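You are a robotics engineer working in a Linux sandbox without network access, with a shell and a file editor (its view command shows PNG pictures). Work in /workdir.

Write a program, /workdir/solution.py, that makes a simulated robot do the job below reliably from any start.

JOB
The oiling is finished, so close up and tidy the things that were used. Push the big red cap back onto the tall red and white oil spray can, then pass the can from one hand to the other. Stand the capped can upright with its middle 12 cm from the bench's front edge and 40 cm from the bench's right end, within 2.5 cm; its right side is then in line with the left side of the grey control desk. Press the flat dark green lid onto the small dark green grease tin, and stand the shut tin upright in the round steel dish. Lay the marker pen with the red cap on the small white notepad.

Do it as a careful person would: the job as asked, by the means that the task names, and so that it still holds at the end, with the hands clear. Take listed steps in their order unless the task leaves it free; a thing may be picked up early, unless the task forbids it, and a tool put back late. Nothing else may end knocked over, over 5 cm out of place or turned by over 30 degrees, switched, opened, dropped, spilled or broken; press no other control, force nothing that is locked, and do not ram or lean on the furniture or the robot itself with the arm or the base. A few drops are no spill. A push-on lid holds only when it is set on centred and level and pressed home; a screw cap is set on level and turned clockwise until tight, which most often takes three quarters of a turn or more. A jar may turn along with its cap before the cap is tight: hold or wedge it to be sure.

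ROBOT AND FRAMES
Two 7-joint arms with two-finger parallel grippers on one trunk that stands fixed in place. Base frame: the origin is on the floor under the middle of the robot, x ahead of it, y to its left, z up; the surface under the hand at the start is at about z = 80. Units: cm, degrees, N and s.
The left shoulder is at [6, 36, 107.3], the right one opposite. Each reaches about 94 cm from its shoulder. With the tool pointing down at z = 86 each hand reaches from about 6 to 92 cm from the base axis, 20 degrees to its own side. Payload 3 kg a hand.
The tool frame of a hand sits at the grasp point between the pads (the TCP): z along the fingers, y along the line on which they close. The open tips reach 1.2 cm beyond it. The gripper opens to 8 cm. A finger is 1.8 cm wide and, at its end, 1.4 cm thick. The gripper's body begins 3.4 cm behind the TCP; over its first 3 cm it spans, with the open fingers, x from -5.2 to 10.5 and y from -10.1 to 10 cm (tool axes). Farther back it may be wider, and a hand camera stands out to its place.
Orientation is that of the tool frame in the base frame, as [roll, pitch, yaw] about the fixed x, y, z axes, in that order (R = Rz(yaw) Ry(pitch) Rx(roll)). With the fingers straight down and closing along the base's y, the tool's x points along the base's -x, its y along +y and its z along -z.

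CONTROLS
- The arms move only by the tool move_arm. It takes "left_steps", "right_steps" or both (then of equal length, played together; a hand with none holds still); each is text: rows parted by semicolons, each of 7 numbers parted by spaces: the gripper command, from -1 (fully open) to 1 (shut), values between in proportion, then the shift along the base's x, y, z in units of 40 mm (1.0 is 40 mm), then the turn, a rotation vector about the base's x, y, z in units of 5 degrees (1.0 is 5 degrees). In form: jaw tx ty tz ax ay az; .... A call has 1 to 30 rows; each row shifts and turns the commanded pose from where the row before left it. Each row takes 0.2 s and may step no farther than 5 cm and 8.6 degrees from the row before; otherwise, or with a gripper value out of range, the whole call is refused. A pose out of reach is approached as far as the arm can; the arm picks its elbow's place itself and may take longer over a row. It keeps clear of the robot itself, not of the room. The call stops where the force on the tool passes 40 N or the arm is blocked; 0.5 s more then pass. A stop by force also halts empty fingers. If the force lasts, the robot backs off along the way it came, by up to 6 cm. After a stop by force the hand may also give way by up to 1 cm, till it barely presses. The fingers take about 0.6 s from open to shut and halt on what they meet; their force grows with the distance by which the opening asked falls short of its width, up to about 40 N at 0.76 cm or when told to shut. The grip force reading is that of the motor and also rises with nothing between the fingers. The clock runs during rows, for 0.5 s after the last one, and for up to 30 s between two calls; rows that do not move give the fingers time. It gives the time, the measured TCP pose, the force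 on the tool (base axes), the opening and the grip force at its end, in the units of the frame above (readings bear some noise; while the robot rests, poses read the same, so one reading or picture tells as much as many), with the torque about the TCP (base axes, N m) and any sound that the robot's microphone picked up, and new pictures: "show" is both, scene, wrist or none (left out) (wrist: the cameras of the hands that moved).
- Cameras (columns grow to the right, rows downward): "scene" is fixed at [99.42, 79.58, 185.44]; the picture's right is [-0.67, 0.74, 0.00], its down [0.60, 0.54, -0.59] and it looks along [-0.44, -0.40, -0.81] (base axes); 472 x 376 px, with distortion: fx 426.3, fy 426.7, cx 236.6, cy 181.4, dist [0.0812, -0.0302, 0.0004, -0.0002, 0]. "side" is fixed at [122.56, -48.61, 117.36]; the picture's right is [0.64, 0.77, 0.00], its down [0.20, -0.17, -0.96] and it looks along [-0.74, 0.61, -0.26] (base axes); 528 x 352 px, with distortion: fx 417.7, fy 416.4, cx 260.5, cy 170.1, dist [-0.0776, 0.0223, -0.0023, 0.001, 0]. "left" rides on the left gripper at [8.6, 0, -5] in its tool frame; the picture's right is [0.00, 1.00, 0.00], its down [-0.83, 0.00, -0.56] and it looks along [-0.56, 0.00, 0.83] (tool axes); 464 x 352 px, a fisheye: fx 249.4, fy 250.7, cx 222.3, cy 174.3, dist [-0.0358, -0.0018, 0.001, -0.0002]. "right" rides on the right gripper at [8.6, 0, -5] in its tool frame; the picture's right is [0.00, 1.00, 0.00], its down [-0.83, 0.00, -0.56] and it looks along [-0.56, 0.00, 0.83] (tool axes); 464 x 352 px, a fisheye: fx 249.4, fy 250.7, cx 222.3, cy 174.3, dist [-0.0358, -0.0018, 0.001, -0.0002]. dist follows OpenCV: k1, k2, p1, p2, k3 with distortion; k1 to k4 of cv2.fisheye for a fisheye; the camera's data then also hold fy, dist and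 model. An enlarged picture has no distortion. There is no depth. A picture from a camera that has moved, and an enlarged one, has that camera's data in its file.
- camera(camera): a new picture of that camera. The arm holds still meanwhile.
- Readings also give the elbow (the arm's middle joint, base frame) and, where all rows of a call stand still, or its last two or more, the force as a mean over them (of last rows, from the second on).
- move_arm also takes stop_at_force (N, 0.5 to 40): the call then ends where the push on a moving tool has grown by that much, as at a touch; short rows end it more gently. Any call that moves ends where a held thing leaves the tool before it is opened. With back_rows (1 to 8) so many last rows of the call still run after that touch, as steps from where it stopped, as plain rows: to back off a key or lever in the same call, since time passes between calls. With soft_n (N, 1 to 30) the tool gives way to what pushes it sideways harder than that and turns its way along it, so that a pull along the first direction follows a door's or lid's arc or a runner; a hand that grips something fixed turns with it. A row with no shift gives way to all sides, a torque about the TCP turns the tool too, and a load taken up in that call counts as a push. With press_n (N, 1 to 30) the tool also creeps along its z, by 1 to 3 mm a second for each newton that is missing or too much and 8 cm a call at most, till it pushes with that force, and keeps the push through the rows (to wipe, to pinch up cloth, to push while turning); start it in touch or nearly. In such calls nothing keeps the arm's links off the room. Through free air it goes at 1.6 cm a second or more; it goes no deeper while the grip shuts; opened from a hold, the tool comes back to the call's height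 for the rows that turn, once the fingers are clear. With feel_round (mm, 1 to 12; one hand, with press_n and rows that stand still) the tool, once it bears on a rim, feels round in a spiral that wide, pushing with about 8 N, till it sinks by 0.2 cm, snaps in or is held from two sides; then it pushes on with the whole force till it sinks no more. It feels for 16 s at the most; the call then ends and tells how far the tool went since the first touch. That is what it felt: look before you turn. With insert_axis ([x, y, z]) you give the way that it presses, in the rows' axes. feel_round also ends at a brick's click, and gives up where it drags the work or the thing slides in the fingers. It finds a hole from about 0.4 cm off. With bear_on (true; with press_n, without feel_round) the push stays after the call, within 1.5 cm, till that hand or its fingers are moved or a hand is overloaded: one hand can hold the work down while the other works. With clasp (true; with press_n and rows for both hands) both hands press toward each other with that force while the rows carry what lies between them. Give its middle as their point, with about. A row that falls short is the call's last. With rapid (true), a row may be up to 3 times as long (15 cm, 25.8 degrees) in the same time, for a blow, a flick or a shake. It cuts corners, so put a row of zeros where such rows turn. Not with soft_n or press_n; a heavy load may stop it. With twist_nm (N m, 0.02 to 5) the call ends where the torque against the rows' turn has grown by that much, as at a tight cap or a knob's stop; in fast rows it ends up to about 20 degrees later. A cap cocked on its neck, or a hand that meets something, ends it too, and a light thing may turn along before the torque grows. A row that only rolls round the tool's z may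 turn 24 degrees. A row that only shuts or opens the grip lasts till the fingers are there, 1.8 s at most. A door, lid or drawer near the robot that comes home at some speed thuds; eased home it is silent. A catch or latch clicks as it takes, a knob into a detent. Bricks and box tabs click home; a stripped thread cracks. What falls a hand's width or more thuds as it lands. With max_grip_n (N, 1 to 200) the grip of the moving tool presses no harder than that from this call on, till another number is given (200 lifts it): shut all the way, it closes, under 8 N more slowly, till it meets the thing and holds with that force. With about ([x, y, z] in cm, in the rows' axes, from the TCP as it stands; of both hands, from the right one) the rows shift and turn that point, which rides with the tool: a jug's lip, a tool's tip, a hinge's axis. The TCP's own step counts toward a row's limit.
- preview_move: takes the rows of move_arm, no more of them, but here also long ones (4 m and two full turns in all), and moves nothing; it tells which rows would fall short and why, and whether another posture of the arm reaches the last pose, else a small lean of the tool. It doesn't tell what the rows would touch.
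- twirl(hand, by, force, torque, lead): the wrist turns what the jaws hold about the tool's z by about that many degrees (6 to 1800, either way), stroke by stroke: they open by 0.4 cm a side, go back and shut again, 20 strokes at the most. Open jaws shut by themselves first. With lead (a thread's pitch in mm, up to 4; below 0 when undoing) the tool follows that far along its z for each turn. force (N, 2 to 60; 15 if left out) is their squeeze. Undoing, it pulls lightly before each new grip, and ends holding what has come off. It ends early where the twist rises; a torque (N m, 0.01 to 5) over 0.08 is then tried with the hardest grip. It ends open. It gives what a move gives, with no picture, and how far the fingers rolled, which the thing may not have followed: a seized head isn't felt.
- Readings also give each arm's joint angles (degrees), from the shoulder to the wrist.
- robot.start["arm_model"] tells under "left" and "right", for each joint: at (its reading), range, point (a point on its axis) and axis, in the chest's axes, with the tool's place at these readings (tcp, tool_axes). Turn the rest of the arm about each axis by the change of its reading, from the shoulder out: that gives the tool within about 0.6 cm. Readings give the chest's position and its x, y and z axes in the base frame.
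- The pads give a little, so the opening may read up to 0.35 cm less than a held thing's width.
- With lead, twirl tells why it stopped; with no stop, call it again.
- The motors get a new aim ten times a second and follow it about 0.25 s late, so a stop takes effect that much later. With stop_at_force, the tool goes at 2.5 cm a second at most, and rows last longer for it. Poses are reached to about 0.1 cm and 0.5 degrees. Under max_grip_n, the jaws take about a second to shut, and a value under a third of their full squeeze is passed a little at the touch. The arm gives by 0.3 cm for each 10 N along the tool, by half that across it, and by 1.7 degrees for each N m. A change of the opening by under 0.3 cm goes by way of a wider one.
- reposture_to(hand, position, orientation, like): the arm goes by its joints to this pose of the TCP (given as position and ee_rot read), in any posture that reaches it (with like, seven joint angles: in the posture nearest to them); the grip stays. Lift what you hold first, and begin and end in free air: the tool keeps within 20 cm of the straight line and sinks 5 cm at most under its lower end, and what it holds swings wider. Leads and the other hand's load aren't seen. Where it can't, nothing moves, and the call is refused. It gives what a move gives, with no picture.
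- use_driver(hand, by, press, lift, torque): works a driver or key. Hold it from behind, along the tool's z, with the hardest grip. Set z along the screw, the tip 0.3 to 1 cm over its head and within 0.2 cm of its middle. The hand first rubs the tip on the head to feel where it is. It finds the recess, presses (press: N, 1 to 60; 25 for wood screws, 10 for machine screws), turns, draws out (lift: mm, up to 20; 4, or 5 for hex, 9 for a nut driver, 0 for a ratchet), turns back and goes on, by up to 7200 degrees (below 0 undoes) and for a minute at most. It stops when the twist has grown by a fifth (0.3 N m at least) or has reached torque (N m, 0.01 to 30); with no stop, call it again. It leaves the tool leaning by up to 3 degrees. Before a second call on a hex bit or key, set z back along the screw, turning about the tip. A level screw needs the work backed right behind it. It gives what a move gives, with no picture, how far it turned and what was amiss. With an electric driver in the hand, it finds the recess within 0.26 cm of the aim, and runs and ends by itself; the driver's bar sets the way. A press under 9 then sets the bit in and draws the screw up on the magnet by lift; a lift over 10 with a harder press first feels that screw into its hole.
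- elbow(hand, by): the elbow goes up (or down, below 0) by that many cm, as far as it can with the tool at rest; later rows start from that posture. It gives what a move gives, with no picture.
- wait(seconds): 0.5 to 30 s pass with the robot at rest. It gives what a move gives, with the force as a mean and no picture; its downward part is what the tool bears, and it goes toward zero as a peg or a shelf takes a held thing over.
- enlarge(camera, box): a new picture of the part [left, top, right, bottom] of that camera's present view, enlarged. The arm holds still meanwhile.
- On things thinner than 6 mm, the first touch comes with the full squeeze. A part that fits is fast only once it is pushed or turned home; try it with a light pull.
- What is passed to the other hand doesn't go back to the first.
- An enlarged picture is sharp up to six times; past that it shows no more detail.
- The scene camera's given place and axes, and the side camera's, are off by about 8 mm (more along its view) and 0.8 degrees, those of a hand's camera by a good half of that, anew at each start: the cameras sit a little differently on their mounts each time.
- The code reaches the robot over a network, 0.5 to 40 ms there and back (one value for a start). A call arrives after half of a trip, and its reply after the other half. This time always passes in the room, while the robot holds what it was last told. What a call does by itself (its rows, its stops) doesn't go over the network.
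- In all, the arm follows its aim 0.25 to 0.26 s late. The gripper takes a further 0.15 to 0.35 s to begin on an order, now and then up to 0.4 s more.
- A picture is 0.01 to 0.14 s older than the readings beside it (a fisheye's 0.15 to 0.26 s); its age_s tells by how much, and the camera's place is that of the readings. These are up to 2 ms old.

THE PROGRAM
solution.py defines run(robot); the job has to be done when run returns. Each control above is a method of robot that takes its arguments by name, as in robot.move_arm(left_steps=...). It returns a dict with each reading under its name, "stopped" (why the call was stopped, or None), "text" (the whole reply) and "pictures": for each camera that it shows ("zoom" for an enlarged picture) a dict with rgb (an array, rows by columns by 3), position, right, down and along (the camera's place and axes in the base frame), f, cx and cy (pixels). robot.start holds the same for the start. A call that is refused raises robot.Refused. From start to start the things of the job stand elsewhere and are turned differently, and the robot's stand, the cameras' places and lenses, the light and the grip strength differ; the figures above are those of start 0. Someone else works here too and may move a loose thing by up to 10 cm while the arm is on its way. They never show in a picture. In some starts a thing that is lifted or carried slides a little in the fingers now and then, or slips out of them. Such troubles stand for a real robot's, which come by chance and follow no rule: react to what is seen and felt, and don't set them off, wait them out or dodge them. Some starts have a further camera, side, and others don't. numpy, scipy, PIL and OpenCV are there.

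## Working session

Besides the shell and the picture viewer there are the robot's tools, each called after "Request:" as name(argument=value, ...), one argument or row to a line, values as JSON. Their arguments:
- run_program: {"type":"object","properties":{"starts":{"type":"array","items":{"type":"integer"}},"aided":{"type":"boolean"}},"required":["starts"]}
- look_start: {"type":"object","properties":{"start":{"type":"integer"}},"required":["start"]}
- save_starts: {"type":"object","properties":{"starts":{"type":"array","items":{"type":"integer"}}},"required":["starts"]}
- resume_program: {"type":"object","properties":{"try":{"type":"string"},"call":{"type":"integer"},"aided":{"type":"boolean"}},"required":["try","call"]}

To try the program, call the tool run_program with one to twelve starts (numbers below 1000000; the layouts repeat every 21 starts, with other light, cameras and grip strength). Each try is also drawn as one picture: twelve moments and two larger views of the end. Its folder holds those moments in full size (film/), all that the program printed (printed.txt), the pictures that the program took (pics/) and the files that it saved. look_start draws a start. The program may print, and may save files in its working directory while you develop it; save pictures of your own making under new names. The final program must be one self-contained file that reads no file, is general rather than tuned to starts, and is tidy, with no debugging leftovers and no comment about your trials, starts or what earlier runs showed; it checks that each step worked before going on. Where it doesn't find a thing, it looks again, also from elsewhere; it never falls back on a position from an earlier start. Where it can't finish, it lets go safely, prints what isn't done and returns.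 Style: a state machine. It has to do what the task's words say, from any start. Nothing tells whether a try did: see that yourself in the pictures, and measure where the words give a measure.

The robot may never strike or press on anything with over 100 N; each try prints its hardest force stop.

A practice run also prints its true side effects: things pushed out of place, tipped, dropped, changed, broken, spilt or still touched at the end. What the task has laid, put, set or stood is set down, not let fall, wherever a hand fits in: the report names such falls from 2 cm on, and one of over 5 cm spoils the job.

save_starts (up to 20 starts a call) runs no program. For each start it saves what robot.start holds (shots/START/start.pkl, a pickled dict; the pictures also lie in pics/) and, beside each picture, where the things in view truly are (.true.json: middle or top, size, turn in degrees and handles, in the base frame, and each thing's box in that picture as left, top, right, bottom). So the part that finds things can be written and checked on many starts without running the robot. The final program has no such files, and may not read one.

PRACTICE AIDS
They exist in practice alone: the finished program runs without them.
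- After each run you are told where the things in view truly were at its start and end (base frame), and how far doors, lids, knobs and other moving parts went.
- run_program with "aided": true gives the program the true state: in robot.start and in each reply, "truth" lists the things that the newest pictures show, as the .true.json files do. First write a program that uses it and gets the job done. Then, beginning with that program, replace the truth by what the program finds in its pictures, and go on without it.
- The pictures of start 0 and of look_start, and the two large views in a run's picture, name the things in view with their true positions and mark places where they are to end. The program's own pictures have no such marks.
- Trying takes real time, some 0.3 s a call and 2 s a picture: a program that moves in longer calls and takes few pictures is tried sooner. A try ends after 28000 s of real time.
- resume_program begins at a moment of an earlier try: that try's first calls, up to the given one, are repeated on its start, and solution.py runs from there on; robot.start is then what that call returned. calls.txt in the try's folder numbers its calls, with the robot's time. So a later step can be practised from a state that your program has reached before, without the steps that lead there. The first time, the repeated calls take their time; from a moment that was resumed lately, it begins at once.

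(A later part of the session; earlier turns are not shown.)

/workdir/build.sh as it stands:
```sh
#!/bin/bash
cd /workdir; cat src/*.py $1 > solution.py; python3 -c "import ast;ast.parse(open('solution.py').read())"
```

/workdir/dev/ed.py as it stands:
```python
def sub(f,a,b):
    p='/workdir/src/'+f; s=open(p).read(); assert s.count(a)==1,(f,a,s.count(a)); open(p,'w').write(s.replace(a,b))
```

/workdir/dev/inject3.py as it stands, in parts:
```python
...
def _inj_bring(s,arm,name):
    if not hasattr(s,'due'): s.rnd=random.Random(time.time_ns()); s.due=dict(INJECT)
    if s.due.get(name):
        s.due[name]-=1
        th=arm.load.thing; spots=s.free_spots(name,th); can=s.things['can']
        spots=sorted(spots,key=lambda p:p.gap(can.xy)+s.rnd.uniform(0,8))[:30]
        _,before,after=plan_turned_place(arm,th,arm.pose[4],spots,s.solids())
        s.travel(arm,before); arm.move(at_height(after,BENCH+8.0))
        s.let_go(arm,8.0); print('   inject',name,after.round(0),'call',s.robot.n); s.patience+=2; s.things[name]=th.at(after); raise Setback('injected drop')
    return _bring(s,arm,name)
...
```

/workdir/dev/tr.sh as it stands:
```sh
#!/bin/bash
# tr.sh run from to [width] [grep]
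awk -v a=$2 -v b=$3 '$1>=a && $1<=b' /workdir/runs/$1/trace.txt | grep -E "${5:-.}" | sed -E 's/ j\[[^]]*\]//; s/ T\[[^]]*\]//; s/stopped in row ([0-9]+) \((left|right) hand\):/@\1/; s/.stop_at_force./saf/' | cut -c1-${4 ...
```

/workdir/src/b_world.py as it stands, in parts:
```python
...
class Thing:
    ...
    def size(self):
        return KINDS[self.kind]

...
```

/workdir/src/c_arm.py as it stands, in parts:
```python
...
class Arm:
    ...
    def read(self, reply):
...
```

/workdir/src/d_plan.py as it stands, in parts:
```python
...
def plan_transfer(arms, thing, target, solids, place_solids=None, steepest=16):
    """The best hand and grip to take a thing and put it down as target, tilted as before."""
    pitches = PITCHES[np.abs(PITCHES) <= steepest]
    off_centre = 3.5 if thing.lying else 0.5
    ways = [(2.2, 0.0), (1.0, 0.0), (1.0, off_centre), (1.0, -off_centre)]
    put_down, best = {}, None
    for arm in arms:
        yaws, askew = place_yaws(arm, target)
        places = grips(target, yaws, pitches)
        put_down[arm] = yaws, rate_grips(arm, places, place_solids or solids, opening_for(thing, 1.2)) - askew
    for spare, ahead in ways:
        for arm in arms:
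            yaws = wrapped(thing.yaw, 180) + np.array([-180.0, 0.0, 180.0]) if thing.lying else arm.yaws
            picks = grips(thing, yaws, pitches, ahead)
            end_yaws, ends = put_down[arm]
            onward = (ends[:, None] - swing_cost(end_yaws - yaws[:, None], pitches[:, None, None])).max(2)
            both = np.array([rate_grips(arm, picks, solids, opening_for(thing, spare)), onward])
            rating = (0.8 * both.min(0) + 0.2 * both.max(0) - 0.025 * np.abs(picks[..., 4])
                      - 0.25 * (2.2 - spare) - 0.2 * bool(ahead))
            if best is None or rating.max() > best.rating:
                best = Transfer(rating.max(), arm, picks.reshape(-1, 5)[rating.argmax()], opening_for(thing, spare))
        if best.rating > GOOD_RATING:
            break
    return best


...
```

Request:
run_program(
  starts=[0,17,5,8,19,14],
  aided=true,
)

```text
start 0: the program ran to its end; ended at 1038 s after 569 calls; force stops 0; side effects: none; picture: runs/042_start0/film.png
truly, at the start (base frame, cm): penetrating oil can middle [66.2, 23.0, 88.1], turned -90.0 degrees; front of the bench top [58.2, 35.0, 80.0], turned -90.0 degrees; grease tin middle [68.1, 5.5, 82.5], turned 39.0 degrees; parts dish top [52.3, 11.7, 81.4], turned -176.0 degrees; marker pen middle [68.0, -21.0, 80.9], turned -90.0 degrees; pad of test records middle [55.6, -15.9, 80.4], turned 87.0 degrees; grease tin lid middle [67.0, -7.0, 80.5], turned -90.0 degrees; end cap middle [81.7, -15.6, 82.9], turned -90.0 degrees; end cap middle [81.5, -20.6, 82.9], turned -50.0 degrees; steel parts dish middle [52.3, 11.7, 82.1], turned -176.0 degrees; end cap middle [81.7, -25.6, 82.9], turned -10.0 degrees; finished cylinder middle [81.7, -15.6, 81.5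], turned -90.0 degrees; tray of finished cylinders middle [79.2, -20.5, 80.6], turned -90.0 degrees; finished cylinder middle [81.5, -20.6, 81.5], turned -50.0 degrees; lid middle [65.0, 35.0, 82.3], turned -90.0 degrees; finished cylinder middle [81.7, -25.6, 81.5], turned -10.0 degrees
truly, at the end (base frame, cm): penetrating oil can middle [66.2, 23.0, 88.1], turned -90.0 degrees; front of the bench top [58.2, 35.0, 80.0], turned -90.0 degrees; grease tin middle [68.1, 5.5, 82.5], turned 39.0 degrees; parts dish top [52.3, 11.7, 81.4], turned -176.0 degrees; marker pen middle [68.0, -21.0, 80.9], turned -90.0 degrees; pad of test records middle [55.6, -15.9, 80.4], turned 87.0 degrees; lid middle [54.1, 22.9, 83.3], turned -133.0 degrees; steel parts dish middle [52.3, 11.7, 82.1], turned -176.0 degrees; grease tin lid middle [67.0, -7.0, 80.5], turned -90.0 degrees; upper coils middle [92.0, 21.4, 92.9], slid to 0.0 (shut 0.0, open 0.8); spring feeder slide middle [92.0, 22.6, 82.6], slid to 0.0 (shut 0.0, open 6.6); red disc part middle [91.0, 39.5, 83.9], turned -90.0 degrees
truly, parts that move: upper coils slides from 0 (shut) to 8 (open) mm: 0 at the start, 0 to 0 on the way, 0 at the end; spring feeder slide slides from 0 (shut) to 66 (open) mm: 0 at the start, 0 to 0 on the way, 0 at the end
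 [66.7, 35.2, 83.3] t90 -> L
      make_room 69 ('cap', np.float64(-99.0875))
make_room: the fingers missed the cap
   at call 81
       103 cap [54.1, 22.9, 83.3] t90 -> L
      make_room 103 ('cap', np.float64(-1.6266063770155104))
make_room: the fingers missed the cap
   at call 115
       136 cap [54.1, 22.9, 83.3] t90 -> L
      make_room 136 ('cap', np.float64(-1.6254425778550161))
make_room: the fingers missed the cap
   at call 149
       172 cap [54.1, 22.9, 83.3] t90 -> L
      make_room 172 ('cap', np.float64(-2.047844331520442))
make_room: the fingers missed the cap
   at call 184
       206 cap [54.1, 22.9, 83.3] t90 -> L
      make_room 206 ('cap', np.float64(-1.7563143196147455))
make_room: the fingers missed the cap
   at call 218
       240 cap [54.1, 22.9, 83.3] t90 -> L
      make_room 240 ('cap', np.float64(-2.1434155875344394))
make_room: the fingers missed the cap
   at call 254
       274 cap [54.1, 22.9, 83.3] t90 -> L
      make_room 274 ('cap', np.float64(-1.72981934947065))
make_room: the fingers missed the cap
   at call 286
       307 cap [54.1, 22.9, 83.3] t90 -> L
      make_room 307 ('cap', np.float64(-1.6757963519323344))
make_room: the fingers missed the cap
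   at call 319
       341 cap [54.1, 22.9, 83.3] t90 -> L
      make_room 341 ('cap', np.float64(-1.663402928866579))
make_room: the fingers missed the cap
   at call 355
       377 cap [54.1, 22.9, 83.3] t90 -> L
      make_room 377 ('cap', np.float64(-2.0009771233231337))
make_room: the fingers missed the cap
   at call 390
       410 cap [54.1, 22.9, 83.3] t90 -> L
      make_room 410 ('cap', np.float64(-2.097703336828919))
make_room: the fingers missed the cap
   at call 422
       444 cap [54.1, 22.9, 83.3] t90 -> L
      make_room 444 ('cap', np.float64(-1.6772858866113627))
make_room: the fingers missed the cap
   at call 456
       480 cap [54.1, 22.9, 83.3] t90 -> L
      make_room 480 ('cap', np.float64(-1.742174905195279))
make_room: the fingers missed the cap
   at call 493
       513 cap [54.1, 22.9, 83.3] t90 -> L
      make_room 513 ('cap', np.float64(-2.201231015628115))
make_room: the fingers missed the cap
   at call 525
       549 cap [54.1, 22.9, 83.3] t90 -> L
      make_room 549 ('cap', np.float64(-1.6980942870685798))
make_room: the fingers missed the cap
   at call 565
Not done: push the cap onto the can; pass the can to the other hand; stand the can in its place; press the lid onto the tin; stand the tin in the dish; lay the pen on the notepad

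start 17: the program ran to its end; ended at 975 s after 530 calls; force stops 0; side effects: none; picture: runs/042_start17/film.png
truly, at the start (base frame, cm): penetrating oil can middle [72.3, 22.6, 88.1], turned 133.0 degrees; front of the bench top [63.2, 35.0, 80.0], turned -90.0 degrees; grease tin middle [75.6, 3.2, 82.5], turned -143.0 degrees; parts dish top [56.0, 11.7, 81.4], turned 20.0 degrees; marker pen middle [72.3, -18.7, 80.9], turned -69.0 degrees; pad of test records middle [57.2, -20.5, 80.4], turned -106.0 degrees; lid middle [70.0, 35.0, 82.3], turned -90.0 degrees; steel parts dish middle [56.0, 11.7, 82.1], turned 20.0 degrees; grease tin lid middle [72.0, -7.0, 80.5], turned -90.0 degrees; end cap middle [86.5, -20.6, 82.9], turned -50.0 degrees; tray of finished cylinders middle [84.2, -20.5, 80.6], turned -90.0 degrees; end cap middle [86.7, -25.7, 82.9], turned -10.0 degrees; end cap middle [86.7, -15.7, 82.9], turned -90.0 degrees; finished cylinder middle [86.5, -20.6, 81.5], turned -50.0 degrees; finished cylinder middle [86.7, -25.7, 81.5], turned -10.0 degrees; finished cylinder middle [86.7, -15.7, 81.5], turned -90.0 degrees
truly, at the end (base frame, cm): penetrating oil can middle [61.4, -4.7, 88.1], turned 73.0 degrees; front of the bench top [63.2, 35.0, 80.0], turned -90.0 degrees; grease tin middle [55.7, 11.8, 83.9], turned -144.0 degrees; parts dish top [56.0, 11.7, 81.4], turned 20.0 degrees; marker pen middle [57.5, -20.3, 81.7], turned 73.0 degrees; pad of test records middle [57.3, -20.5, 80.4], turned -106.0 degrees; grease tin lid middle [55.7, 11.8, 86.2], turned 30.0 degrees
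truly, parts that move: spring feeder slide slides from 0 (shut) to 66 (open) mm: 0 at the start, 0 to 0 on the way, 0 at the end; clamp knob turns from 0 (shut) to 180 (open) degrees: 0 at the start, 0 to 0 on the way, 0 at the end; upper coils slides from 0 (shut) to 8 (open) mm: 0 at the start, 0 to 0 on the way, 0 at the end
   inject cap [ 72.  35.  83. 110.  72.] call 49
cap_can: injected drop
   at call 49
       72 cap [72.3, 36.3, 83.3] t90 -> L
      make_room 72 ('cap', np.float64(-2.0984631932063196))
make_room: the fingers missed the cap
   at call 86
       109 cap [72.8, 36.5, 83.2] t90 -> L
      make_room 109 ('cap', np.float64(-2.70467524948023))
make_room: the fingers missed the cap
   at call 121
       143 cap [72.8, 36.5, 83.2] t90 -> L
      make_room 143 ('cap', np.float64(-2.9689674976944898))
make_room: the fingers missed the cap
   at call 155
       177 cap [72.8, 36.5, 83.2] t90 -> L
      make_room 177 ('cap', np.float64(-99.0851))
make_room: the fingers missed the cap
   at call 191
       216 cap [74.6, 36.7, 83.2] t90 -> L
      make_room 216 ('cap', np.float64(-2.5439059814356044))
make_room: the fingers missed the cap
   at call 228
       250 cap [74.6, 36.6, 83.2] t90 -> L
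      make_room 250 ('cap', np.float64(-2.9420749207028507))
       301 
stow_tin: the left hand met something on its way down
   at call 436
       465 
       528 
The job is done.

start 5: the program ran to its end; ended at 701 s after 371 calls; force stops 0; side effects: none; picture: runs/042_start5/film.png
truly, at the start (base frame, cm): penetrating oil can middle [72.3, 24.4, 88.1], turned 39.0 degrees; front of the bench top [63.2, 35.0, 80.0], turned -90.0 degrees; grease tin middle [75.8, 2.5, 82.5], turned -51.0 degrees; parts dish top [56.2, 11.7, 81.4], turned -10.0 degrees; marker pen middle [68.8, -20.5, 80.9], turned -96.0 degrees; pad of test records middle [56.1, -18.0, 80.4], turned -8.0 degrees; grease tin lid middle [72.0, -7.0, 80.5], turned -90.0 degrees; lid middle [70.0, 35.0, 82.3], turned -90.0 degrees; steel parts dish middle [56.2, 11.7, 82.1], turned -10.0 degrees; end cap middle [86.5, -20.6, 82.9], turned -50.0 degrees; tray of finished cylinders middle [84.2, -20.5, 80.6], turned -90.0 degrees; end cap middle [86.7, -15.7, 82.9], turned -90.0 degrees
truly, at the end (base frame, cm): penetrating oil can middle [61.8, -5.1, 88.1], turned -31.0 degrees; front of the bench top [63.2, 35.0, 80.0], turned -90.0 degrees; grease tin middle [55.7, 11.8, 83.9], turned -66.0 degrees; parts dish top [56.2, 11.7, 81.4], turned -10.0 degrees; marker pen middle [56.0, -17.8, 81.7], turned -173.0 degrees; pad of test records middle [56.1, -18.0, 80.4], turned -8.0 degrees; grease tin lid middle [55.7, 11.8, 86.2], turned 1.0 degrees
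truly, parts that move: spring feeder slide slides from 0 (shut) to 66 (open) mm: 0 at the start, 0 to 0 on the way, 0 at the end; upper coils slides from 0 (shut) to 8 (open) mm: 0 at the start, 0 to 0 on the way, 0 at the end
   inject cap [ 70.  38.  83. 110.  72.] call 48
cap_can: injected drop
   at call 48
       69 cap [65.3, 36.5, 83.3] t90 -> L
      make_room 69 ('cap', np.float64(-3.109342751417126))
       123 
   inject tin [73.  5. 82. 90. 80.] call 253
stow_tin: injected drop
   at call 253
       274 tin [73.5, 5.5, 82.3] t89 -> L
       309 
       369 
The job is done.

start 8: the program ran to its end; ended at 814 s after 435 calls; force stops 0; side effects: none; picture: runs/042_start8/film.png
truly, at the start (base frame, cm): penetrating oil can middle [70.3, 19.4, 88.1], turned -54.0 degrees; front of the bench top [58.2, 35.0, 80.0], turned -90.0 degrees; grease tin middle [68.8, 2.7, 82.5], turned -113.0 degrees; parts dish top [52.4, 14.9, 81.4], turned 108.0 degrees; marker pen middle [64.8, -19.0, 80.9], turned 155.0 degrees; pad of test records middle [49.4, -19.8, 80.4], turned -170.0 degrees; grease tin lid middle [67.0, -7.0, 80.5], turned -90.0 degrees; lid middle [65.0, 35.0, 82.3], turned -90.0 degrees; end cap middle [81.7, -15.6, 82.9], turned -90.0 degrees; end cap middle [81.5, -20.6, 82.9], turned -50.0 degrees; tray of finished cylinders middle [79.2, -20.5, 80.6], turned -90.0 degrees; finished cylinder middle [81.7, -15.6, 81.5], turned -90.0 degrees; end cap middle [81.7, -25.6, 82.9], turned -10.0 degrees; finished cylinder middle [81.5, -20.6, 81.5], turned -50.0 degrees; steel parts dish middle [52.4, 14.9, 82.1], turned 108.0 degrees; finished cylinder middle [81.7, -25.6, 81.5], turned -10.0 degrees
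truly, at the end (base frame, cm): penetrating oil can middle [55.8, -4.8, 88.1], turned -124.0 degrees; front of the bench top [58.2, 35.0, 80.0], turned -90.0 degrees; grease tin middle [52.2, 14.9, 83.9], turned -114.0 degrees; parts dish top [52.4, 14.9, 81.4], turned 108.0 degrees; marker pen middle [49.0, -19.6, 81.7], turned -170.0 degrees; pad of test records middle [49.4, -19.8, 80.4], turned -170.0 degrees; grease tin lid middle [52.2, 14.9, 86.2], turned -30.0 degrees; steel parts dish middle [52.4, 14.9, 82.1], turned 108.0 degrees
truly, parts that move: upper coils slides from 0 (shut) to 8 (open) mm: 0 at the start, 0 to 0 on the way, 0 at the end; spring feeder slide slides from 0 (shut) to 66 (open) mm: 0 at the start, 0 to 0 on the way, 0 at the end; clamp knob turns from 0 (shut) to 180 (open) degrees: 0 at the start, 0 to 0 on the way, 0 at the end
   inject cap [ 66.  35.  83. 110.  80.] call 50
cap_can: injected drop
   at call 50
       72 cap [67.5, 36.6, 83.3] t90 -> L
      make_room 72 ('cap', np.float64(-2.831931779958309))
       126 cap [63.4, 33.7, 82.3] t180 -> U
       161 cap [63.7, 32.4, 83.2] t90 -> L
      make_room 161 ('cap', np.float64(-1.4023672628324224))
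       214 
stow_tin: the left hand met something on its way down
   at call 343
       371 
       433 
The job is done.

start 19: the program ran to its end; ended at 560 s after 293 calls; force stops 0; side effects: none; picture: runs/042_start19/film.png
truly, at the start (base frame, cm): penetrating oil can middle [71.0, 19.7, 88.1], turned -75.0 degrees; front of the bench top [58.2, 30.0, 80.0], turned -90.0 degrees; grease tin middle [54.1, -0.1, 82.5], turned 68.0 degrees; parts dish top [52.4, 28.8, 81.4], turned 1.0 degrees; marker pen middle [64.1, -25.7, 80.9], turned 71.0 degrees; pad of test records middle [51.1, -23.7, 80.4], turned 36.0 degrees; grease tin lid middle [67.0, -12.0, 80.5], turned -90.0 degrees; end cap middle [81.7, -20.7, 82.9], turned -90.0 degrees; end cap middle [81.5, -25.6, 82.9], turned -50.0 degrees; finished cylinder middle [81.7, -20.7, 81.5], turned -90.0 degrees; end cap middle [81.7, -30.7, 82.9], turned -10.0 degrees; tray of finished cylinders middle [79.2, -25.5, 80.6], turned -90.0 degrees; finished cylinder middle [81.5, -25.6, 81.5], turned -50.0 degrees; finished cylinder middle [81.7, -30.7, 81.5], turned -10.0 degrees; lid middle [65.0, 30.0, 82.3], turned -90.0 degrees; steel parts dish middle [52.4, 28.8, 82.1], turned 1.0 degrees
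truly, at the end (base frame, cm): penetrating oil can middle [55.8, -10.0, 88.1], turned -144.0 degrees; front of the bench top [58.2, 30.0, 80.0], turned -90.0 degrees; grease tin middle [52.2, 29.0, 83.9], turned 113.0 degrees; parts dish top [52.4, 28.8, 81.4], turned 1.0 degrees; marker pen middle [51.3, -23.7, 81.7], turned 51.0 degrees; pad of test records middle [51.2, -23.7, 80.4], turned 36.0 degrees; grease tin lid middle [52.2, 29.0, 86.2], turned 75.0 degrees; steel parts dish middle [52.4, 28.8, 82.1], turned 1.0 degrees; lid middle [55.8, -10.0, 95.3], turned -40.0 degrees
truly, parts that move: spring feeder slide slides from 0 (shut) to 66 (open) mm: 0 at the start, 0 to 0 on the way, 0 at the end; upper coils slides from 0 (shut) to 8 (open) mm: 0 at the start, 0 to 0 on the way, 0 at the end
cap_can: the left hand met something on its way down
   at call 48
       77 
stow_tin: the left hand met something on its way down
   at call 204
       230 
       291 
The job is done.

start 14: the program ran to its end; ended at 1280 s after 639 calls; force stops 0; side effects: none; picture: runs/042_start14/film.png
truly, at the start (base frame, cm): penetrating oil can middle [66.2, 28.0, 88.1], turned -90.0 degrees; front of the bench top [58.2, 40.0, 80.0], turned -90.0 degrees; grease tin middle [63.6, 5.4, 82.5], turned -56.0 degrees; parts dish top [52.9, 25.9, 81.4], turned 175.0 degrees; marker pen middle [68.0, -16.0, 80.9], turned -90.0 degrees; pad of test records middle [50.2, -15.2, 80.4], turned -60.0 degrees; steel parts dish middle [52.9, 25.9, 82.1], turned 175.0 degrees; grease tin lid middle [67.0, -2.0, 80.5], turned -90.0 degrees; end cap middle [81.7, -20.7, 82.9], turned -10.0 degrees; end cap middle [81.5, -15.6, 82.9], turned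 -50.0 degrees; end cap middle [81.7, -10.7, 82.9], turned -90.0 degrees; tray of finished cylinders middle [79.2, -15.5, 80.6], turned -90.0 degrees; finished cylinder middle [81.7, -20.7, 81.5], turned -10.0 degrees; finished cylinder middle [81.5, -15.6, 81.5], turned -50.0 degrees; finished cylinder middle [81.7, -10.7, 81.5], turned -90.0 degrees; reject tray middle [79.2, -32.0, 80.6], turned -90.0 degrees
truly, at the end (base frame, cm): penetrating oil can middle [56.7, -0.1, 88.1], turned -156.0 degrees; front of the bench top [58.2, 40.0, 80.0], turned -90.0 degrees; grease tin middle [52.9, 25.9, 83.9], turned -120.0 degrees; parts dish top [52.9, 25.9, 81.4], turned 175.0 degrees; marker pen middle [50.1, -15.1, 81.7], turned -60.0 degrees; pad of test records middle [50.2, -15.2, 80.4], turned -60.0 degrees; grease tin lid middle [52.9, 25.9, 86.2], turned 168.0 degrees; steel parts dish middle [52.9, 25.9, 82.1], turned 175.0 degrees
truly, parts that move: spring feeder slide slides from 0 (shut) to 66 (open) mm: 0 at the start, 0 to 0 on the way, 0 at the end; upper coils slides from 0 (shut) to 8 (open) mm: 0 at the start, 0 to 0 on the way, 0 at the end
      make_room 29 ('lid', np.float64(0.010503243449818928))
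make_room: the lid slipped out of the right hand
   at call 44
       62 
      make_room 62 ('lid', np.float64(0.008726864688343133))
   inject cap [64. 40. 83. 90. 80.] call 102
cap_can: injected drop
   at call 102
       123 cap [64.5, 40.5, 83.3] t90 -> L
      make_room 123 ('cap', np.float64(-4.685664254503847))
       181 
   inject tin [61. 10. 82. 70. 72.] call 311
stow_tin: injected drop
   at call 311
       332 tin [61.3, 6.2, 82.3] t89 -> L
      make_room 332 ('tin', np.float64(-5.002762512362511))
make_room: the fingers missed the tin
   at call 344
       364 tin [65.5, 1.9, 82.3] t89 -> L
      make_room 364 ('tin', np.float64(-0.9595831745580976))
make_room: the fingers missed the tin
   at call 376
       396 tin [65.4, 1.8, 82.3] t89 -> L
      make_room 396 ('tin', np.float64(-1.6490904472875907))
turn_over: the tin slipped out of the left hand
   at call 433
       453 tin [66.2, 33.5, 82.3] t89 -> L
      make_room 453 ('tin', np.float64(-1.2964357076309396))
       508 tin [64.5, 37.0, 82.3] t89 -> U
       544 tin [63.4, 35.1, 82.3] t89 -> L
       577 
       637 
The job is done.
```

```bash
cd /workdir; dev/tr.sh 042_start19 44 49 260; echo; dev/tr.sh 042_start19 200 204 260; echo;  dev/tr.sh 042_start8 340 343 260; echo; dev/tr.sh 042_start14 470 545 200 'seen|close|lower|turn_over/move'
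```

```text
44 t86.9 cap_can/_inj_bring/travel/move l n24  -> [66.51, 29.85, 96.19] [179.9, -7.9, -146.7] w6.50 F[0.7, 0.3, -0.1]  
45 t89.3 cap_can/_inj_bring/travel/move l n9  -> [67.34, 29.93, 93.16] [179.9, -7.9, -139.9] w6.50 F[1.3, -0.7, -0.1]  
46 t90.0 cap_can/_inj_bring/travel/move l n1  -> [66.97, 30.06, 93.4] [179.9, -7.9, -140.0] w6.50 F[-0.5, 0.3, 0.2]  
47 t90.7 cap_can/_inj_bring/travel/descend/move l n1  -> [66.98, 30.06, 93.4] [179.9, -7.9, -140.0] w6.50 F[-0.2, -0.3, -1.3]  
48 t93.5 cap_can/_inj_bring/travel/descend/feel l n13 {saf: 5.0} -> [67.05, 30.1, 89.26] [-179.4, -7.9, -140.1] w6.50 F[-0.7, 1.3, 0.5] @11 touch 
49 t94.2 draw_back/draw_back/halt l n1  -> [67.08, 30.04, 89.36] [-179.8, -8.0, -140.0] w6.50 F[0.5, -0.02, 1.39]  

200 t367.0 stow_tin/pick/close/set_opening l n1  -> [54.01, 0.09, 84.71] [179.9, 8.0, 104.9] w4.59 F[0.11, 0.1, 0.14]  
200   route tin 4.8s (54 0 h0.0) (54 0 h0.0) (54 0 h2.3) (54 0 h2.3) (54 0 h10.8) (54 0 h10.8) (54 0 h12.3) (54 0 h12.3) (54 0 h12.3) (55 0 h12.3) (55 0 h12.3) (55 0 h12.3) (55 0 h10.8) (55 0 h10.8) (55 0 h1.6)
201 t378.1 stow_tin/_inj_bring/travel/move l n24  -> [54.2, 0.17, 96.97] [-180.0, 7.9, 158.5] w4.59 F[-0.7, -0.1, -0.5]  
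202 t381.7 stow_tin/_inj_bring/travel/move l n15  -> [54.89, 0.13, 95.57] [179.9, 8.0, -140.1] w4.59 F[-0.4, 0.6, -0.6]  
203 t382.4 stow_tin/_inj_bring/travel/descend/move l n1  -> [54.98, 0.13, 95.51] [179.9, 8.0, -140.1] w4.59 F[0.1, 0.0, -0.7]  
204 t386.4 stow_tin/_inj_bring/travel/descend/feel l n19 {saf: 5.0} -> [55.05, 0.16, 88.34] [-179.4, 7.7, -139.9] w4.59 F[0.6, -0.2, 1.1] @17 touch 

340 t641.8 stow_tin/_inj_bring/travel/move l n24  -> [66.89, 2.51, 97.23] [-179.9, 0.0, -151.1] w4.61 F[-0.3, 0.0, -1.4]  
341 t643.3 stow_tin/_inj_bring/travel/move l n5  -> [66.76, 2.42, 95.77] [180.0, 0.3, -140.2] w4.61 F[-0.3, 0.7, -0.7]  
342 t644.1 stow_tin/_inj_bring/travel/descend/move l n1  -> [66.77, 2.41, 95.94] [180.0, 0.2, -140.3] w4.61 F[0.4, -0.3, 0.1]  
343 t646.8 stow_tin/_inj_bring/travel/descend/feel l n20 {saf: 5.0} -> [66.74, 2.49, 91.81] [-180.0, -0.3, -140.2] w4.61 F[1.1, 0.2, -0.1] @11 touch 

472   seen tin [ 0.08 -0.15] tilt 89 LYING 89 missing []
478   seen tin [-0.01 -0.06] tilt 89 LYING 89 missing []
482   seen tin [ 0.04 -0.09] tilt 89 LYING 90 missing []
485 t971.1 turn_over/pick/close/set_opening l n1  -> [64.52, 38.56, 83.08] [179.7, 0.0, 89.5] w4.37 F[-0.05, 0.12, 0.13]  
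488 t989.6 turn_over/move l n14  -> [64.58, 36.66, 88.42] [-179.9, -65.1, -70.2] w4.37 F[-0.3, 0.2, -1.1]  
489 t993.1 turn_over/lower/feel l n24 {saf: 3.0} -> [64.6, 36.62, 85.2] [-179.9, -65.0, -70.3] w4.37 F[0.0, 0.5, 1.0] @15 touch 
490 t994.0 turn_over/lower/let_go/set_opening l n1  -> [64.59, 36.62, 85.19] [-179.9, -65.0, -70.3] w5.83 F[0.19, -0.11, 0.3]  
508   seen dish [0.03 0.07], pad [ 0.18 -0.1 ], can [ 0.03 -0.23], tin [-0.51  0.89] tilt 89 UPTURNED, pen [ 0.33 -0.4 ] missing []
513   seen tin [-0.43  1.11] tilt 89 UPTURNED missing []
517   seen tin [-0.41  1.09] tilt 89 UPTURNED missing []
519 t1049.8 turn_over/pick/close/set_opening l n1  -> [64.05, 38.13, 84.01] [180.0, 23.8, 119.9] w4.38 F[-0.11, -0.04, 0.05]  
524 t1066.7 turn_over/move l n14  -> [64.47, 36.76, 86.36] [-179.9, -56.3, -89.9] w4.38 F[-0.3, -0.3, -1.7]  
525 t1070.5 turn_over/lower/feel l n24 {saf: 3.0} -> [64.45, 36.83, 82.91] [-179.8, -56.2, -90.0] w4.38 F[-0.1, 0.2, 0.3] @16 touch 
526 t1071.4 turn_over/lower/let_go/set_opening l n1  -> [64.45, 36.83, 82.9] [-179.9, -56.2, -90.0] w5.90 F[-0.33, -0.15, 0.07]  
544   seen dish [0.01 0.04], pad [ 0.18 -0.13], can [ 0.02 -0.13], tin [-0.09 -0.31] tilt 89 LYING 268, pen [ 0.33 -0.35] missing []
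```

```bash
cd /workdir; python3 - <<'E'
exec(open('/workdir/dev/ed.py').read())
sub('d_plan.py','''    off_centre = 3.5 if thing.lying else 0.5
''','''    off_centre = 0.5 if thing.size.squat or not thing.lying else 3.5
''')
E
sed -i 's/spots=sorted(spots,key=lambda p:p.gap(can.xy)+s.rnd.uniform(0,8))\[:30\]/spots=s.rnd.sample(spots,min(40,len(spots)))/' dev/inject3.py; ./build.sh "dev/hook.py dev/inject3.py"
```

```text
(no output)
```

Request:
run_program(
  starts=[0,17,8,19,3,12],
  aided=true,
)

```text
start 0: the program ran to its end; ended at 880 s after 468 calls; force stops 0; side effects: none; picture: runs/043_start0/film.png
truly, at the start (base frame, cm): penetrating oil can middle [66.2, 23.0, 88.1], turned -90.0 degrees; front of the bench top [58.2, 35.0, 80.0], turned -90.0 degrees; grease tin middle [68.1, 5.5, 82.5], turned 39.0 degrees; parts dish top [52.3, 11.7, 81.4], turned -176.0 degrees; marker pen middle [68.0, -21.0, 80.9], turned -90.0 degrees; pad of test records middle [55.6, -15.9, 80.4], turned 87.0 degrees; grease tin lid middle [67.0, -7.0, 80.5], turned -90.0 degrees; end cap middle [81.7, -15.6, 82.9], turned -90.0 degrees; end cap middle [81.5, -20.6, 82.9], turned -50.0 degrees; steel parts dish middle [52.3, 11.7, 82.1], turned -176.0 degrees; end cap middle [81.7, -25.6, 82.9], turned -10.0 degrees; finished cylinder middle [81.7, -15.6, 81.5], turned -90.0 degrees; tray of finished cylinders middle [79.2, -20.5, 80.6], turned -90.0 degrees; finished cylinder middle [81.5, -20.6, 81.5], turned -50.0 degrees; lid middle [65.0, 35.0, 82.3], turned -90.0 degrees; finished cylinder middle [81.7, -25.6, 81.5], turned -10.0 degrees
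truly, at the end (base frame, cm): penetrating oil can middle [55.9, -5.2, 88.1], turned 170.0 degrees; front of the bench top [58.2, 35.0, 80.0], turned -90.0 degrees; grease tin middle [51.9, 11.7, 83.9], turned -67.0 degrees; parts dish top [52.3, 11.7, 81.4], turned -176.0 degrees; marker pen middle [55.5, -15.9, 81.7], turned -93.0 degrees; pad of test records middle [55.6, -15.9, 80.4], turned 87.0 degrees; grease tin lid middle [51.9, 11.7, 86.2], turned 120.0 degrees
truly, parts that move: upper coils slides from 0 (shut) to 8 (open) mm: 0 at the start, 0 to 0 on the way, 0 at the end; spring feeder slide slides from 0 (shut) to 66 (open) mm: 0 at the start, 0 to 0 on the way, 0 at the end
   inject cap [ 67.  35.  83. 110.  72.] call 52
cap_can: injected drop
   at call 52
       79 cap [66.6, 35.3, 83.3] t90 -> L
      make_room 79 ('cap', np.float64(-99.0872))
       138 cap [60.7, 38.7, 82.3] t180 -> U
       175 cap [60.6, 37.8, 83.2] t90 -> L
       211 
   inject tin [67.  5. 82. 90. 80.] call 344
stow_tin: injected drop
   at call 344
       368 tin [66.4, 7.2, 82.3] t89 -> L
       406 
       466 
The job is done.

start 17: the program ran to its end; ended at 738 s after 396 calls; force stops 0; side effects: none; picture: runs/043_start17/film.png
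truly, at the start (base frame, cm): penetrating oil can middle [72.3, 22.6, 88.1], turned 133.0 degrees; front of the bench top [63.2, 35.0, 80.0], turned -90.0 degrees; grease tin middle [75.6, 3.2, 82.5], turned -143.0 degrees; parts dish top [56.0, 11.7, 81.4], turned 20.0 degrees; marker pen middle [72.3, -18.7, 80.9], turned -69.0 degrees; pad of test records middle [57.2, -20.5, 80.4], turned -106.0 degrees; lid middle [70.0, 35.0, 82.3], turned -90.0 degrees; steel parts dish middle [56.0, 11.7, 82.1], turned 20.0 degrees; grease tin lid middle [72.0, -7.0, 80.5], turned -90.0 degrees; end cap middle [86.5, -20.6, 82.9], turned -50.0 degrees; tray of finished cylinders middle [84.2, -20.5, 80.6], turned -90.0 degrees; end cap middle [86.7, -25.7, 82.9], turned -10.0 degrees; end cap middle [86.7, -15.7, 82.9], turned -90.0 degrees; finished cylinder middle [86.5, -20.6, 81.5], turned -50.0 degrees; finished cylinder middle [86.7, -25.7, 81.5], turned -10.0 degrees; finished cylinder middle [86.7, -15.7, 81.5], turned -90.0 degrees
truly, at the end (base frame, cm): penetrating oil can middle [61.4, -4.8, 88.1], turned 73.0 degrees; front of the bench top [63.2, 35.0, 80.0], turned -90.0 degrees; grease tin middle [55.4, 11.6, 83.9], turned 92.0 degrees; parts dish top [56.0, 11.7, 81.4], turned 20.0 degrees; marker pen middle [57.5, -20.2, 81.7], turned 74.0 degrees; pad of test records middle [57.2, -20.5, 80.4], turned -106.0 degrees; grease tin lid middle [55.4, 11.6, 86.2], turned -94.0 degrees
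truly, parts that move: spring feeder slide slides from 0 (shut) to 66 (open) mm: 0 at the start, 0 to 0 on the way, 0 at the end; upper coils slides from 0 (shut) to 8 (open) mm: 0 at the start, 0 to 0 on the way, 0 at the end
   inject cap [ 73.  35.  83. 110.  72.] call 53
cap_can: injected drop
   at call 53
       78 cap [72.6, 35.5, 83.3] t90 -> L
      make_room 78 ('cap', np.float64(-2.9490608159757326))
       129 
   inject tin [72. 20. 82. 90. 80.] call 258
stow_tin: injected drop
   at call 258
       282 tin [71.5, 16.7, 82.3] t89 -> L
      make_room 282 ('tin', np.float64(-3.168599231098389))
       332 
       394 
The job is done.

start 8: the program ran to its end; ended at 1346 s after 618 calls; force stops 0; side effects: grease tin tipped; picture: runs/043_start8/film.png
truly, at the start (base frame, cm): penetrating oil can middle [70.3, 19.4, 88.1], turned -54.0 degrees; front of the bench top [58.2, 35.0, 80.0], turned -90.0 degrees; grease tin middle [68.8, 2.7, 82.5], turned -113.0 degrees; parts dish top [52.4, 14.9, 81.4], turned 108.0 degrees; marker pen middle [64.8, -19.0, 80.9], turned 155.0 degrees; pad of test records middle [49.4, -19.8, 80.4], turned -170.0 degrees; grease tin lid middle [67.0, -7.0, 80.5], turned -90.0 degrees; lid middle [65.0, 35.0, 82.3], turned -90.0 degrees; end cap middle [81.7, -15.6, 82.9], turned -90.0 degrees; end cap middle [81.5, -20.6, 82.9], turned -50.0 degrees; tray of finished cylinders middle [79.2, -20.5, 80.6], turned -90.0 degrees; finished cylinder middle [81.7, -15.6, 81.5], turned -90.0 degrees; end cap middle [81.7, -25.6, 82.9], turned -10.0 degrees; finished cylinder middle [81.5, -20.6, 81.5], turned -50.0 degrees; steel parts dish middle [52.4, 14.9, 82.1], turned 108.0 degrees; finished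 cylinder middle [81.7, -25.6, 81.5], turned -10.0 degrees
truly, at the end (base frame, cm): penetrating oil can middle [55.8, -4.7, 88.1], turned -124.0 degrees; front of the bench top [58.2, 35.0, 80.0], turned -90.0 degrees; grease tin middle [62.9, 19.7, 82.3], turned -157.0 degrees; parts dish top [52.3, 14.9, 81.4], turned 107.0 degrees; marker pen middle [64.8, -19.0, 80.9], turned 155.0 degrees; pad of test records middle [49.4, -19.8, 80.4], turned -170.0 degrees; grease tin lid middle [63.9, 17.7, 82.3], turned -153.0 degrees; steel parts dish middle [52.3, 14.9, 82.1], turned 107.0 degrees; upper coils middle [92.0, 21.4, 92.9], slid to 0.0 (shut 0.0, open 0.8); red disc part middle [91.0, 39.5, 83.9], turned -90.0 degrees
truly, parts that move: upper coils slides from 0 (shut) to 8 (open) mm: 0 at the start, 0 to 0 on the way, 0 at the end; spring feeder slide slides from 0 (shut) to 66 (open) mm: 0 at the start, 0 to 0 on the way, 0 at the end
0.] call 232
stow_tin: injected drop
   at call 232
       251 tin [70.2, -7.0, 82.3] t89 -> L
      make_room 251 ('tin', np.float64(-0.18154545764260138))
turn_over: the tin slipped out of the left hand
   at call 291
       313 tin [62.9, 19.7, 82.3] t89 -> L
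      make_room 313 ('tin', np.float64(-2.2519924035914114))
turn_over: no hand gets at the tin
   at call 313
       331 tin [62.9, 19.7, 82.3] t89 -> L
      make_room 331 ('tin', np.float64(-2.3214588882374576))
turn_over: no hand gets at the tin
   at call 331
       350 tin [62.9, 19.7, 82.3] t89 -> L
      make_room 350 ('tin', np.float64(-2.3033157703150895))
turn_over: no hand gets at the tin
   at call 350
       371 tin [62.9, 19.7, 82.3] t89 -> L
      make_room 371 ('tin', np.float64(-2.3883702979569823))
turn_over: no hand gets at the tin
   at call 371
       390 tin [62.9, 19.7, 82.3] t89 -> L
      make_room 390 ('tin', np.float64(-2.2846746129249635))
turn_over: no hand gets at the tin
   at call 390
       409 tin [62.9, 19.7, 82.3] t89 -> L
      make_room 409 ('tin', np.float64(-2.3293940396498454))
turn_over: no hand gets at the tin
   at call 409
       427 tin [62.9, 19.7, 82.3] t89 -> L
      make_room 427 ('tin', np.float64(-2.2724701473601248))
turn_over: no hand gets at the tin
   at call 427
       448 tin [62.9, 19.7, 82.3] t89 -> L
      make_room 448 ('tin', np.float64(-2.324190884661338))
turn_over: no hand gets at the tin
   at call 448
       468 tin [62.9, 19.7, 82.3] t89 -> L
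      make_room 468 ('tin', np.float64(-2.2452969497702444))
turn_over: no hand gets at the tin
   at call 468
       491 tin [62.9, 19.7, 82.3] t89 -> L
      make_room 491 ('tin', np.float64(-2.0313235855185643))
make_room: the hand met something on its way to the tin
   at call 503
       527 tin [62.9, 19.7, 82.3] t89 -> L
      make_room 527 ('tin', np.float64(-2.650748621775031))
make_room: the hand met something on its way to the tin
   at call 541
       559 tin [62.9, 19.7, 82.3] t89 -> L
      make_room 559 ('tin', np.float64(-2.637508823827148))
turn_over: no hand gets at the tin
   at call 559
       580 tin [62.9, 19.7, 82.3] t89 -> L
      make_room 580 ('tin', np.float64(-2.6346121977930745))
make_room: the hand met something on its way to the tin
   at call 594
       616 tin [62.9, 19.7, 82.3] t89 -> L
      make_room 616 ('tin', np.float64(-2.7997233337129677))
turn_over: no hand gets at the tin
   at call 616
Not done: stand the tin in the dish; lay the pen on the notepad

start 19: the program ran to its end; ended at 612 s after 321 calls; force stops 0; side effects: none; picture: runs/043_start19/film.png
truly, at the start (base frame, cm): penetrating oil can middle [71.0, 19.7, 88.1], turned -75.0 degrees; front of the bench top [58.2, 30.0, 80.0], turned -90.0 degrees; grease tin middle [54.1, -0.1, 82.5], turned 68.0 degrees; parts dish top [52.4, 28.8, 81.4], turned 1.0 degrees; marker pen middle [64.1, -25.7, 80.9], turned 71.0 degrees; pad of test records middle [51.1, -23.7, 80.4], turned 36.0 degrees; grease tin lid middle [67.0, -12.0, 80.5], turned -90.0 degrees; end cap middle [81.7, -20.7, 82.9], turned -90.0 degrees; end cap middle [81.5, -25.6, 82.9], turned -50.0 degrees; finished cylinder middle [81.7, -20.7, 81.5], turned -90.0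 degrees; end cap middle [81.7, -30.7, 82.9], turned -10.0 degrees; tray of finished cylinders middle [79.2, -25.5, 80.6], turned -90.0 degrees; finished cylinder middle [81.5, -25.6, 81.5], turned -50.0 degrees; finished cylinder middle [81.7, -30.7, 81.5], turned -10.0 degrees; lid middle [65.0, 30.0, 82.3], turned -90.0 degrees; steel parts dish middle [52.4, 28.8, 82.1], turned 1.0 degrees
truly, at the end (base frame, cm): penetrating oil can middle [56.1, -9.8, 88.1], turned -145.0 degrees; front of the bench top [58.2, 30.0, 80.0], turned -90.0 degrees; grease tin middle [52.0, 28.9, 83.9], turned 45.0 degrees; parts dish top [52.4, 28.8, 81.4], turned 1.0 degrees; marker pen middle [51.3, -23.8, 81.7], turned 36.0 degrees; pad of test records middle [51.2, -23.7, 80.4], turned 36.0 degrees; grease tin lid middle [52.0, 28.9, 86.2], turned -82.0 degrees; steel parts dish middle [52.4, 28.8, 82.1], turned 1.0 degrees; lid middle [56.1, -9.8, 95.3], turned -145.0 degrees
truly, parts that move: spring feeder slide slides from 0 (shut) to 66 (open) mm: 0 at the start, 0 to 0 on the way, 0 at the end; cap pusher slides from 0 (shut) to 83 (open) mm: 0 at the start, 0 to 0 on the way, 0 at the end; upper coils slides from 0 (shut) to 8 (open) mm: 0 at the start, 0 to 0 on the way, 0 at the end
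cap_can: the left hand met something on its way down
   at call 47
       76 
   inject tin [52.  3. 82. 70. 72.] call 203
stow_tin: injected drop
   at call 203
       224 tin [52.1, 4.5, 82.3] t89 -> L
       258 
       319 
The job is done.

start 3: the program ran to its end; ended at 910 s after 455 calls; force stops 0; side effects: none; picture: runs/043_start3/film.png
truly, at the start (base frame, cm): penetrating oil can middle [67.3, 18.7, 88.1], turned -61.0 degrees; front of the bench top [58.2, 30.0, 80.0], turned -90.0 degrees; grease tin middle [70.8, 0.7, 82.5], turned -21.0 degrees; parts dish top [51.0, 18.0, 81.4], turned 102.0 degrees; marker pen middle [67.4, -22.6, 80.9], turned -101.0 degrees; pad of test records middle [50.7, -24.7, 80.4], turned 28.0 degrees; grease tin lid middle [67.0, -12.0, 80.5], turned -90.0 degrees; lid middle [65.0, 30.0, 82.3], turned -90.0 degrees; steel parts dish middle [51.0, 18.0, 82.1], turned 102.0 degrees; tray of finished cylinders middle [79.2, -25.5, 80.6], turned -90.0 degrees; end cap middle [81.5, -25.6, 82.9], turned -50.0 degrees; end cap middle [81.7, -20.6, 82.9], turned -90.0 degrees; end cap middle [81.7, -30.6, 82.9], turned -10.0 degrees; finished cylinder middle [81.5, -25.6, 81.5], turned -50.0 degrees; finished cylinder middle [81.7, -20.6, 81.5], turned -90.0 degrees
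truly, at the end (base frame, cm): penetrating oil can middle [56.0, -10.2, 88.1], turned -121.0 degrees; front of the bench top [58.2, 30.0, 80.0], turned -90.0 degrees; grease tin middle [50.8, 18.2, 83.9], turned -58.0 degrees; parts dish top [51.0, 18.0, 81.4], turned 102.0 degrees; marker pen middle [50.3, -24.9, 81.7], turned -152.0 degrees; pad of test records middle [50.7, -24.7, 80.4], turned 28.0 degrees; grease tin lid middle [50.8, 18.2, 86.2], turned -97.0 degrees; steel parts dish middle [51.0, 18.0, 82.1], turned 102.0 degrees; lid middle [56.0, -10.2, 95.3], turned -167.0 degrees
truly, parts that move: spring feeder slide slides from 0 (shut) to 66 (open) mm: 0 at the start, 0 to 0 on the way, 0 at the end; upper coils slides from 0 (shut) to 8 (open) mm: 0 at the start, 0 to 0 on the way, 0 at the end
   inject cap [ 67.  30.  83. 110.  72.] call 47
cap_can: injected drop
   at call 47
       68 cap [61.4, 29.9, 83.3] t90 -> L
      make_room 68 ('cap', np.float64(-2.4070493202364234))
       122 cap [60.5, 32.8, 82.3] t180 -> U
       158 cap [61.1, 32.0, 83.3] t90 -> L
      make_room 158 ('cap', np.float64(-0.6596242323032984))
       212 
   inject tin [67.  0. 82. 90. 80.] call 337
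stow_tin: injected drop
   at call 337
       358 tin [68.2, 2.3, 82.3] t89 -> L
       393 
       453 
The job is done.

start 12: the program ran to its end; ended at 1140 s after 535 calls; force stops 0; side effects: none; picture: runs/043_start12/film.png
truly, at the start (base frame, cm): penetrating oil can middle [75.7, 25.4, 88.1], turned 79.0 degrees; front of the bench top [63.2, 40.0, 80.0], turned -90.0 degrees; grease tin middle [52.7, 0.8, 82.5], turned 6.0 degrees; parts dish top [56.2, 21.3, 81.4], turned -32.0 degrees; marker pen middle [70.0, -6.9, 80.9], turned -178.0 degrees; pad of test records middle [55.9, -13.1, 80.4], turned -77.0 degrees; steel parts dish middle [56.2, 21.3, 82.1], turned -32.0 degrees; grease tin lid middle [72.0, -2.0, 80.5], turned -90.0 degrees; lid middle [70.0, 40.0, 82.3], turned -90.0 degrees
truly, at the end (base frame, cm): penetrating oil can middle [61.3, 0.5, 88.1], turned 19.0 degrees; front of the bench top [63.2, 40.0, 80.0], turned -90.0 degrees; grease tin middle [55.9, 21.3, 83.9], turned -79.0 degrees; parts dish top [56.2, 21.3, 81.4], turned -32.0 degrees; marker pen middle [56.1, -13.1, 81.7], turned 103.0 degrees; pad of test records middle [56.1, -13.1, 80.4], turned -77.0 degrees; grease tin lid middle [55.9, 21.3, 86.2], turned 108.0 degrees; steel parts dish middle [56.2, 21.3, 82.1], turned -32.0 degrees
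truly, parts that move: upper coils slides from 0 (shut) to 8 (open) mm: 0 at the start, 0 to 0 on the way, 0 at the end; spring feeder slide slides from 0 (shut) to 66 (open) mm: 0 at the start, 0 to 0 on the way, 0 at the end
      make_room 30 ('lid', np.float64(-0.0621791584158401))
   inject cap [ 69.  40.  83. 110.  80.] call 70
cap_can: injected drop
   at call 70
       92 cap [69.0, 40.9, 83.3] t90 -> L
       126 cap [69.1, 41.1, 82.3] t180 -> U
       159 cap [69.1, 39.9, 83.2] t90 -> L
   off 195 can [-13.1  15.8] [75.7, 25.4, 88.1] 0
       195 
      make_room 195 ('cap', np.float64(-8.670253497129961))
cap_can: no hand gets at the cap
   at call 195
   off 215 can [-12.6  15.9] [75.7, 25.4, 88.1] 0
       215 
      make_room 215 ('cap', np.float64(-8.923263392086106))
cap_can: no hand gets at the cap
   at call 215
   off 233 can [-13.3  15.5] [75.7, 25.4, 88.1] 0
       233 
      make_room 233 ('cap', np.float64(-8.704262087201192))
cap_can: no hand gets at the cap
   at call 233
       251 
   inject tin [69. 16. 82. 90. 64.] call 399
stow_tin: injected drop
   at call 399
       422 tin [67.9, 17.4, 82.3] t89 -> L
      make_room 422 ('tin', np.float64(-1.7989552325697657))
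       473 
       533 
The job is done.
```

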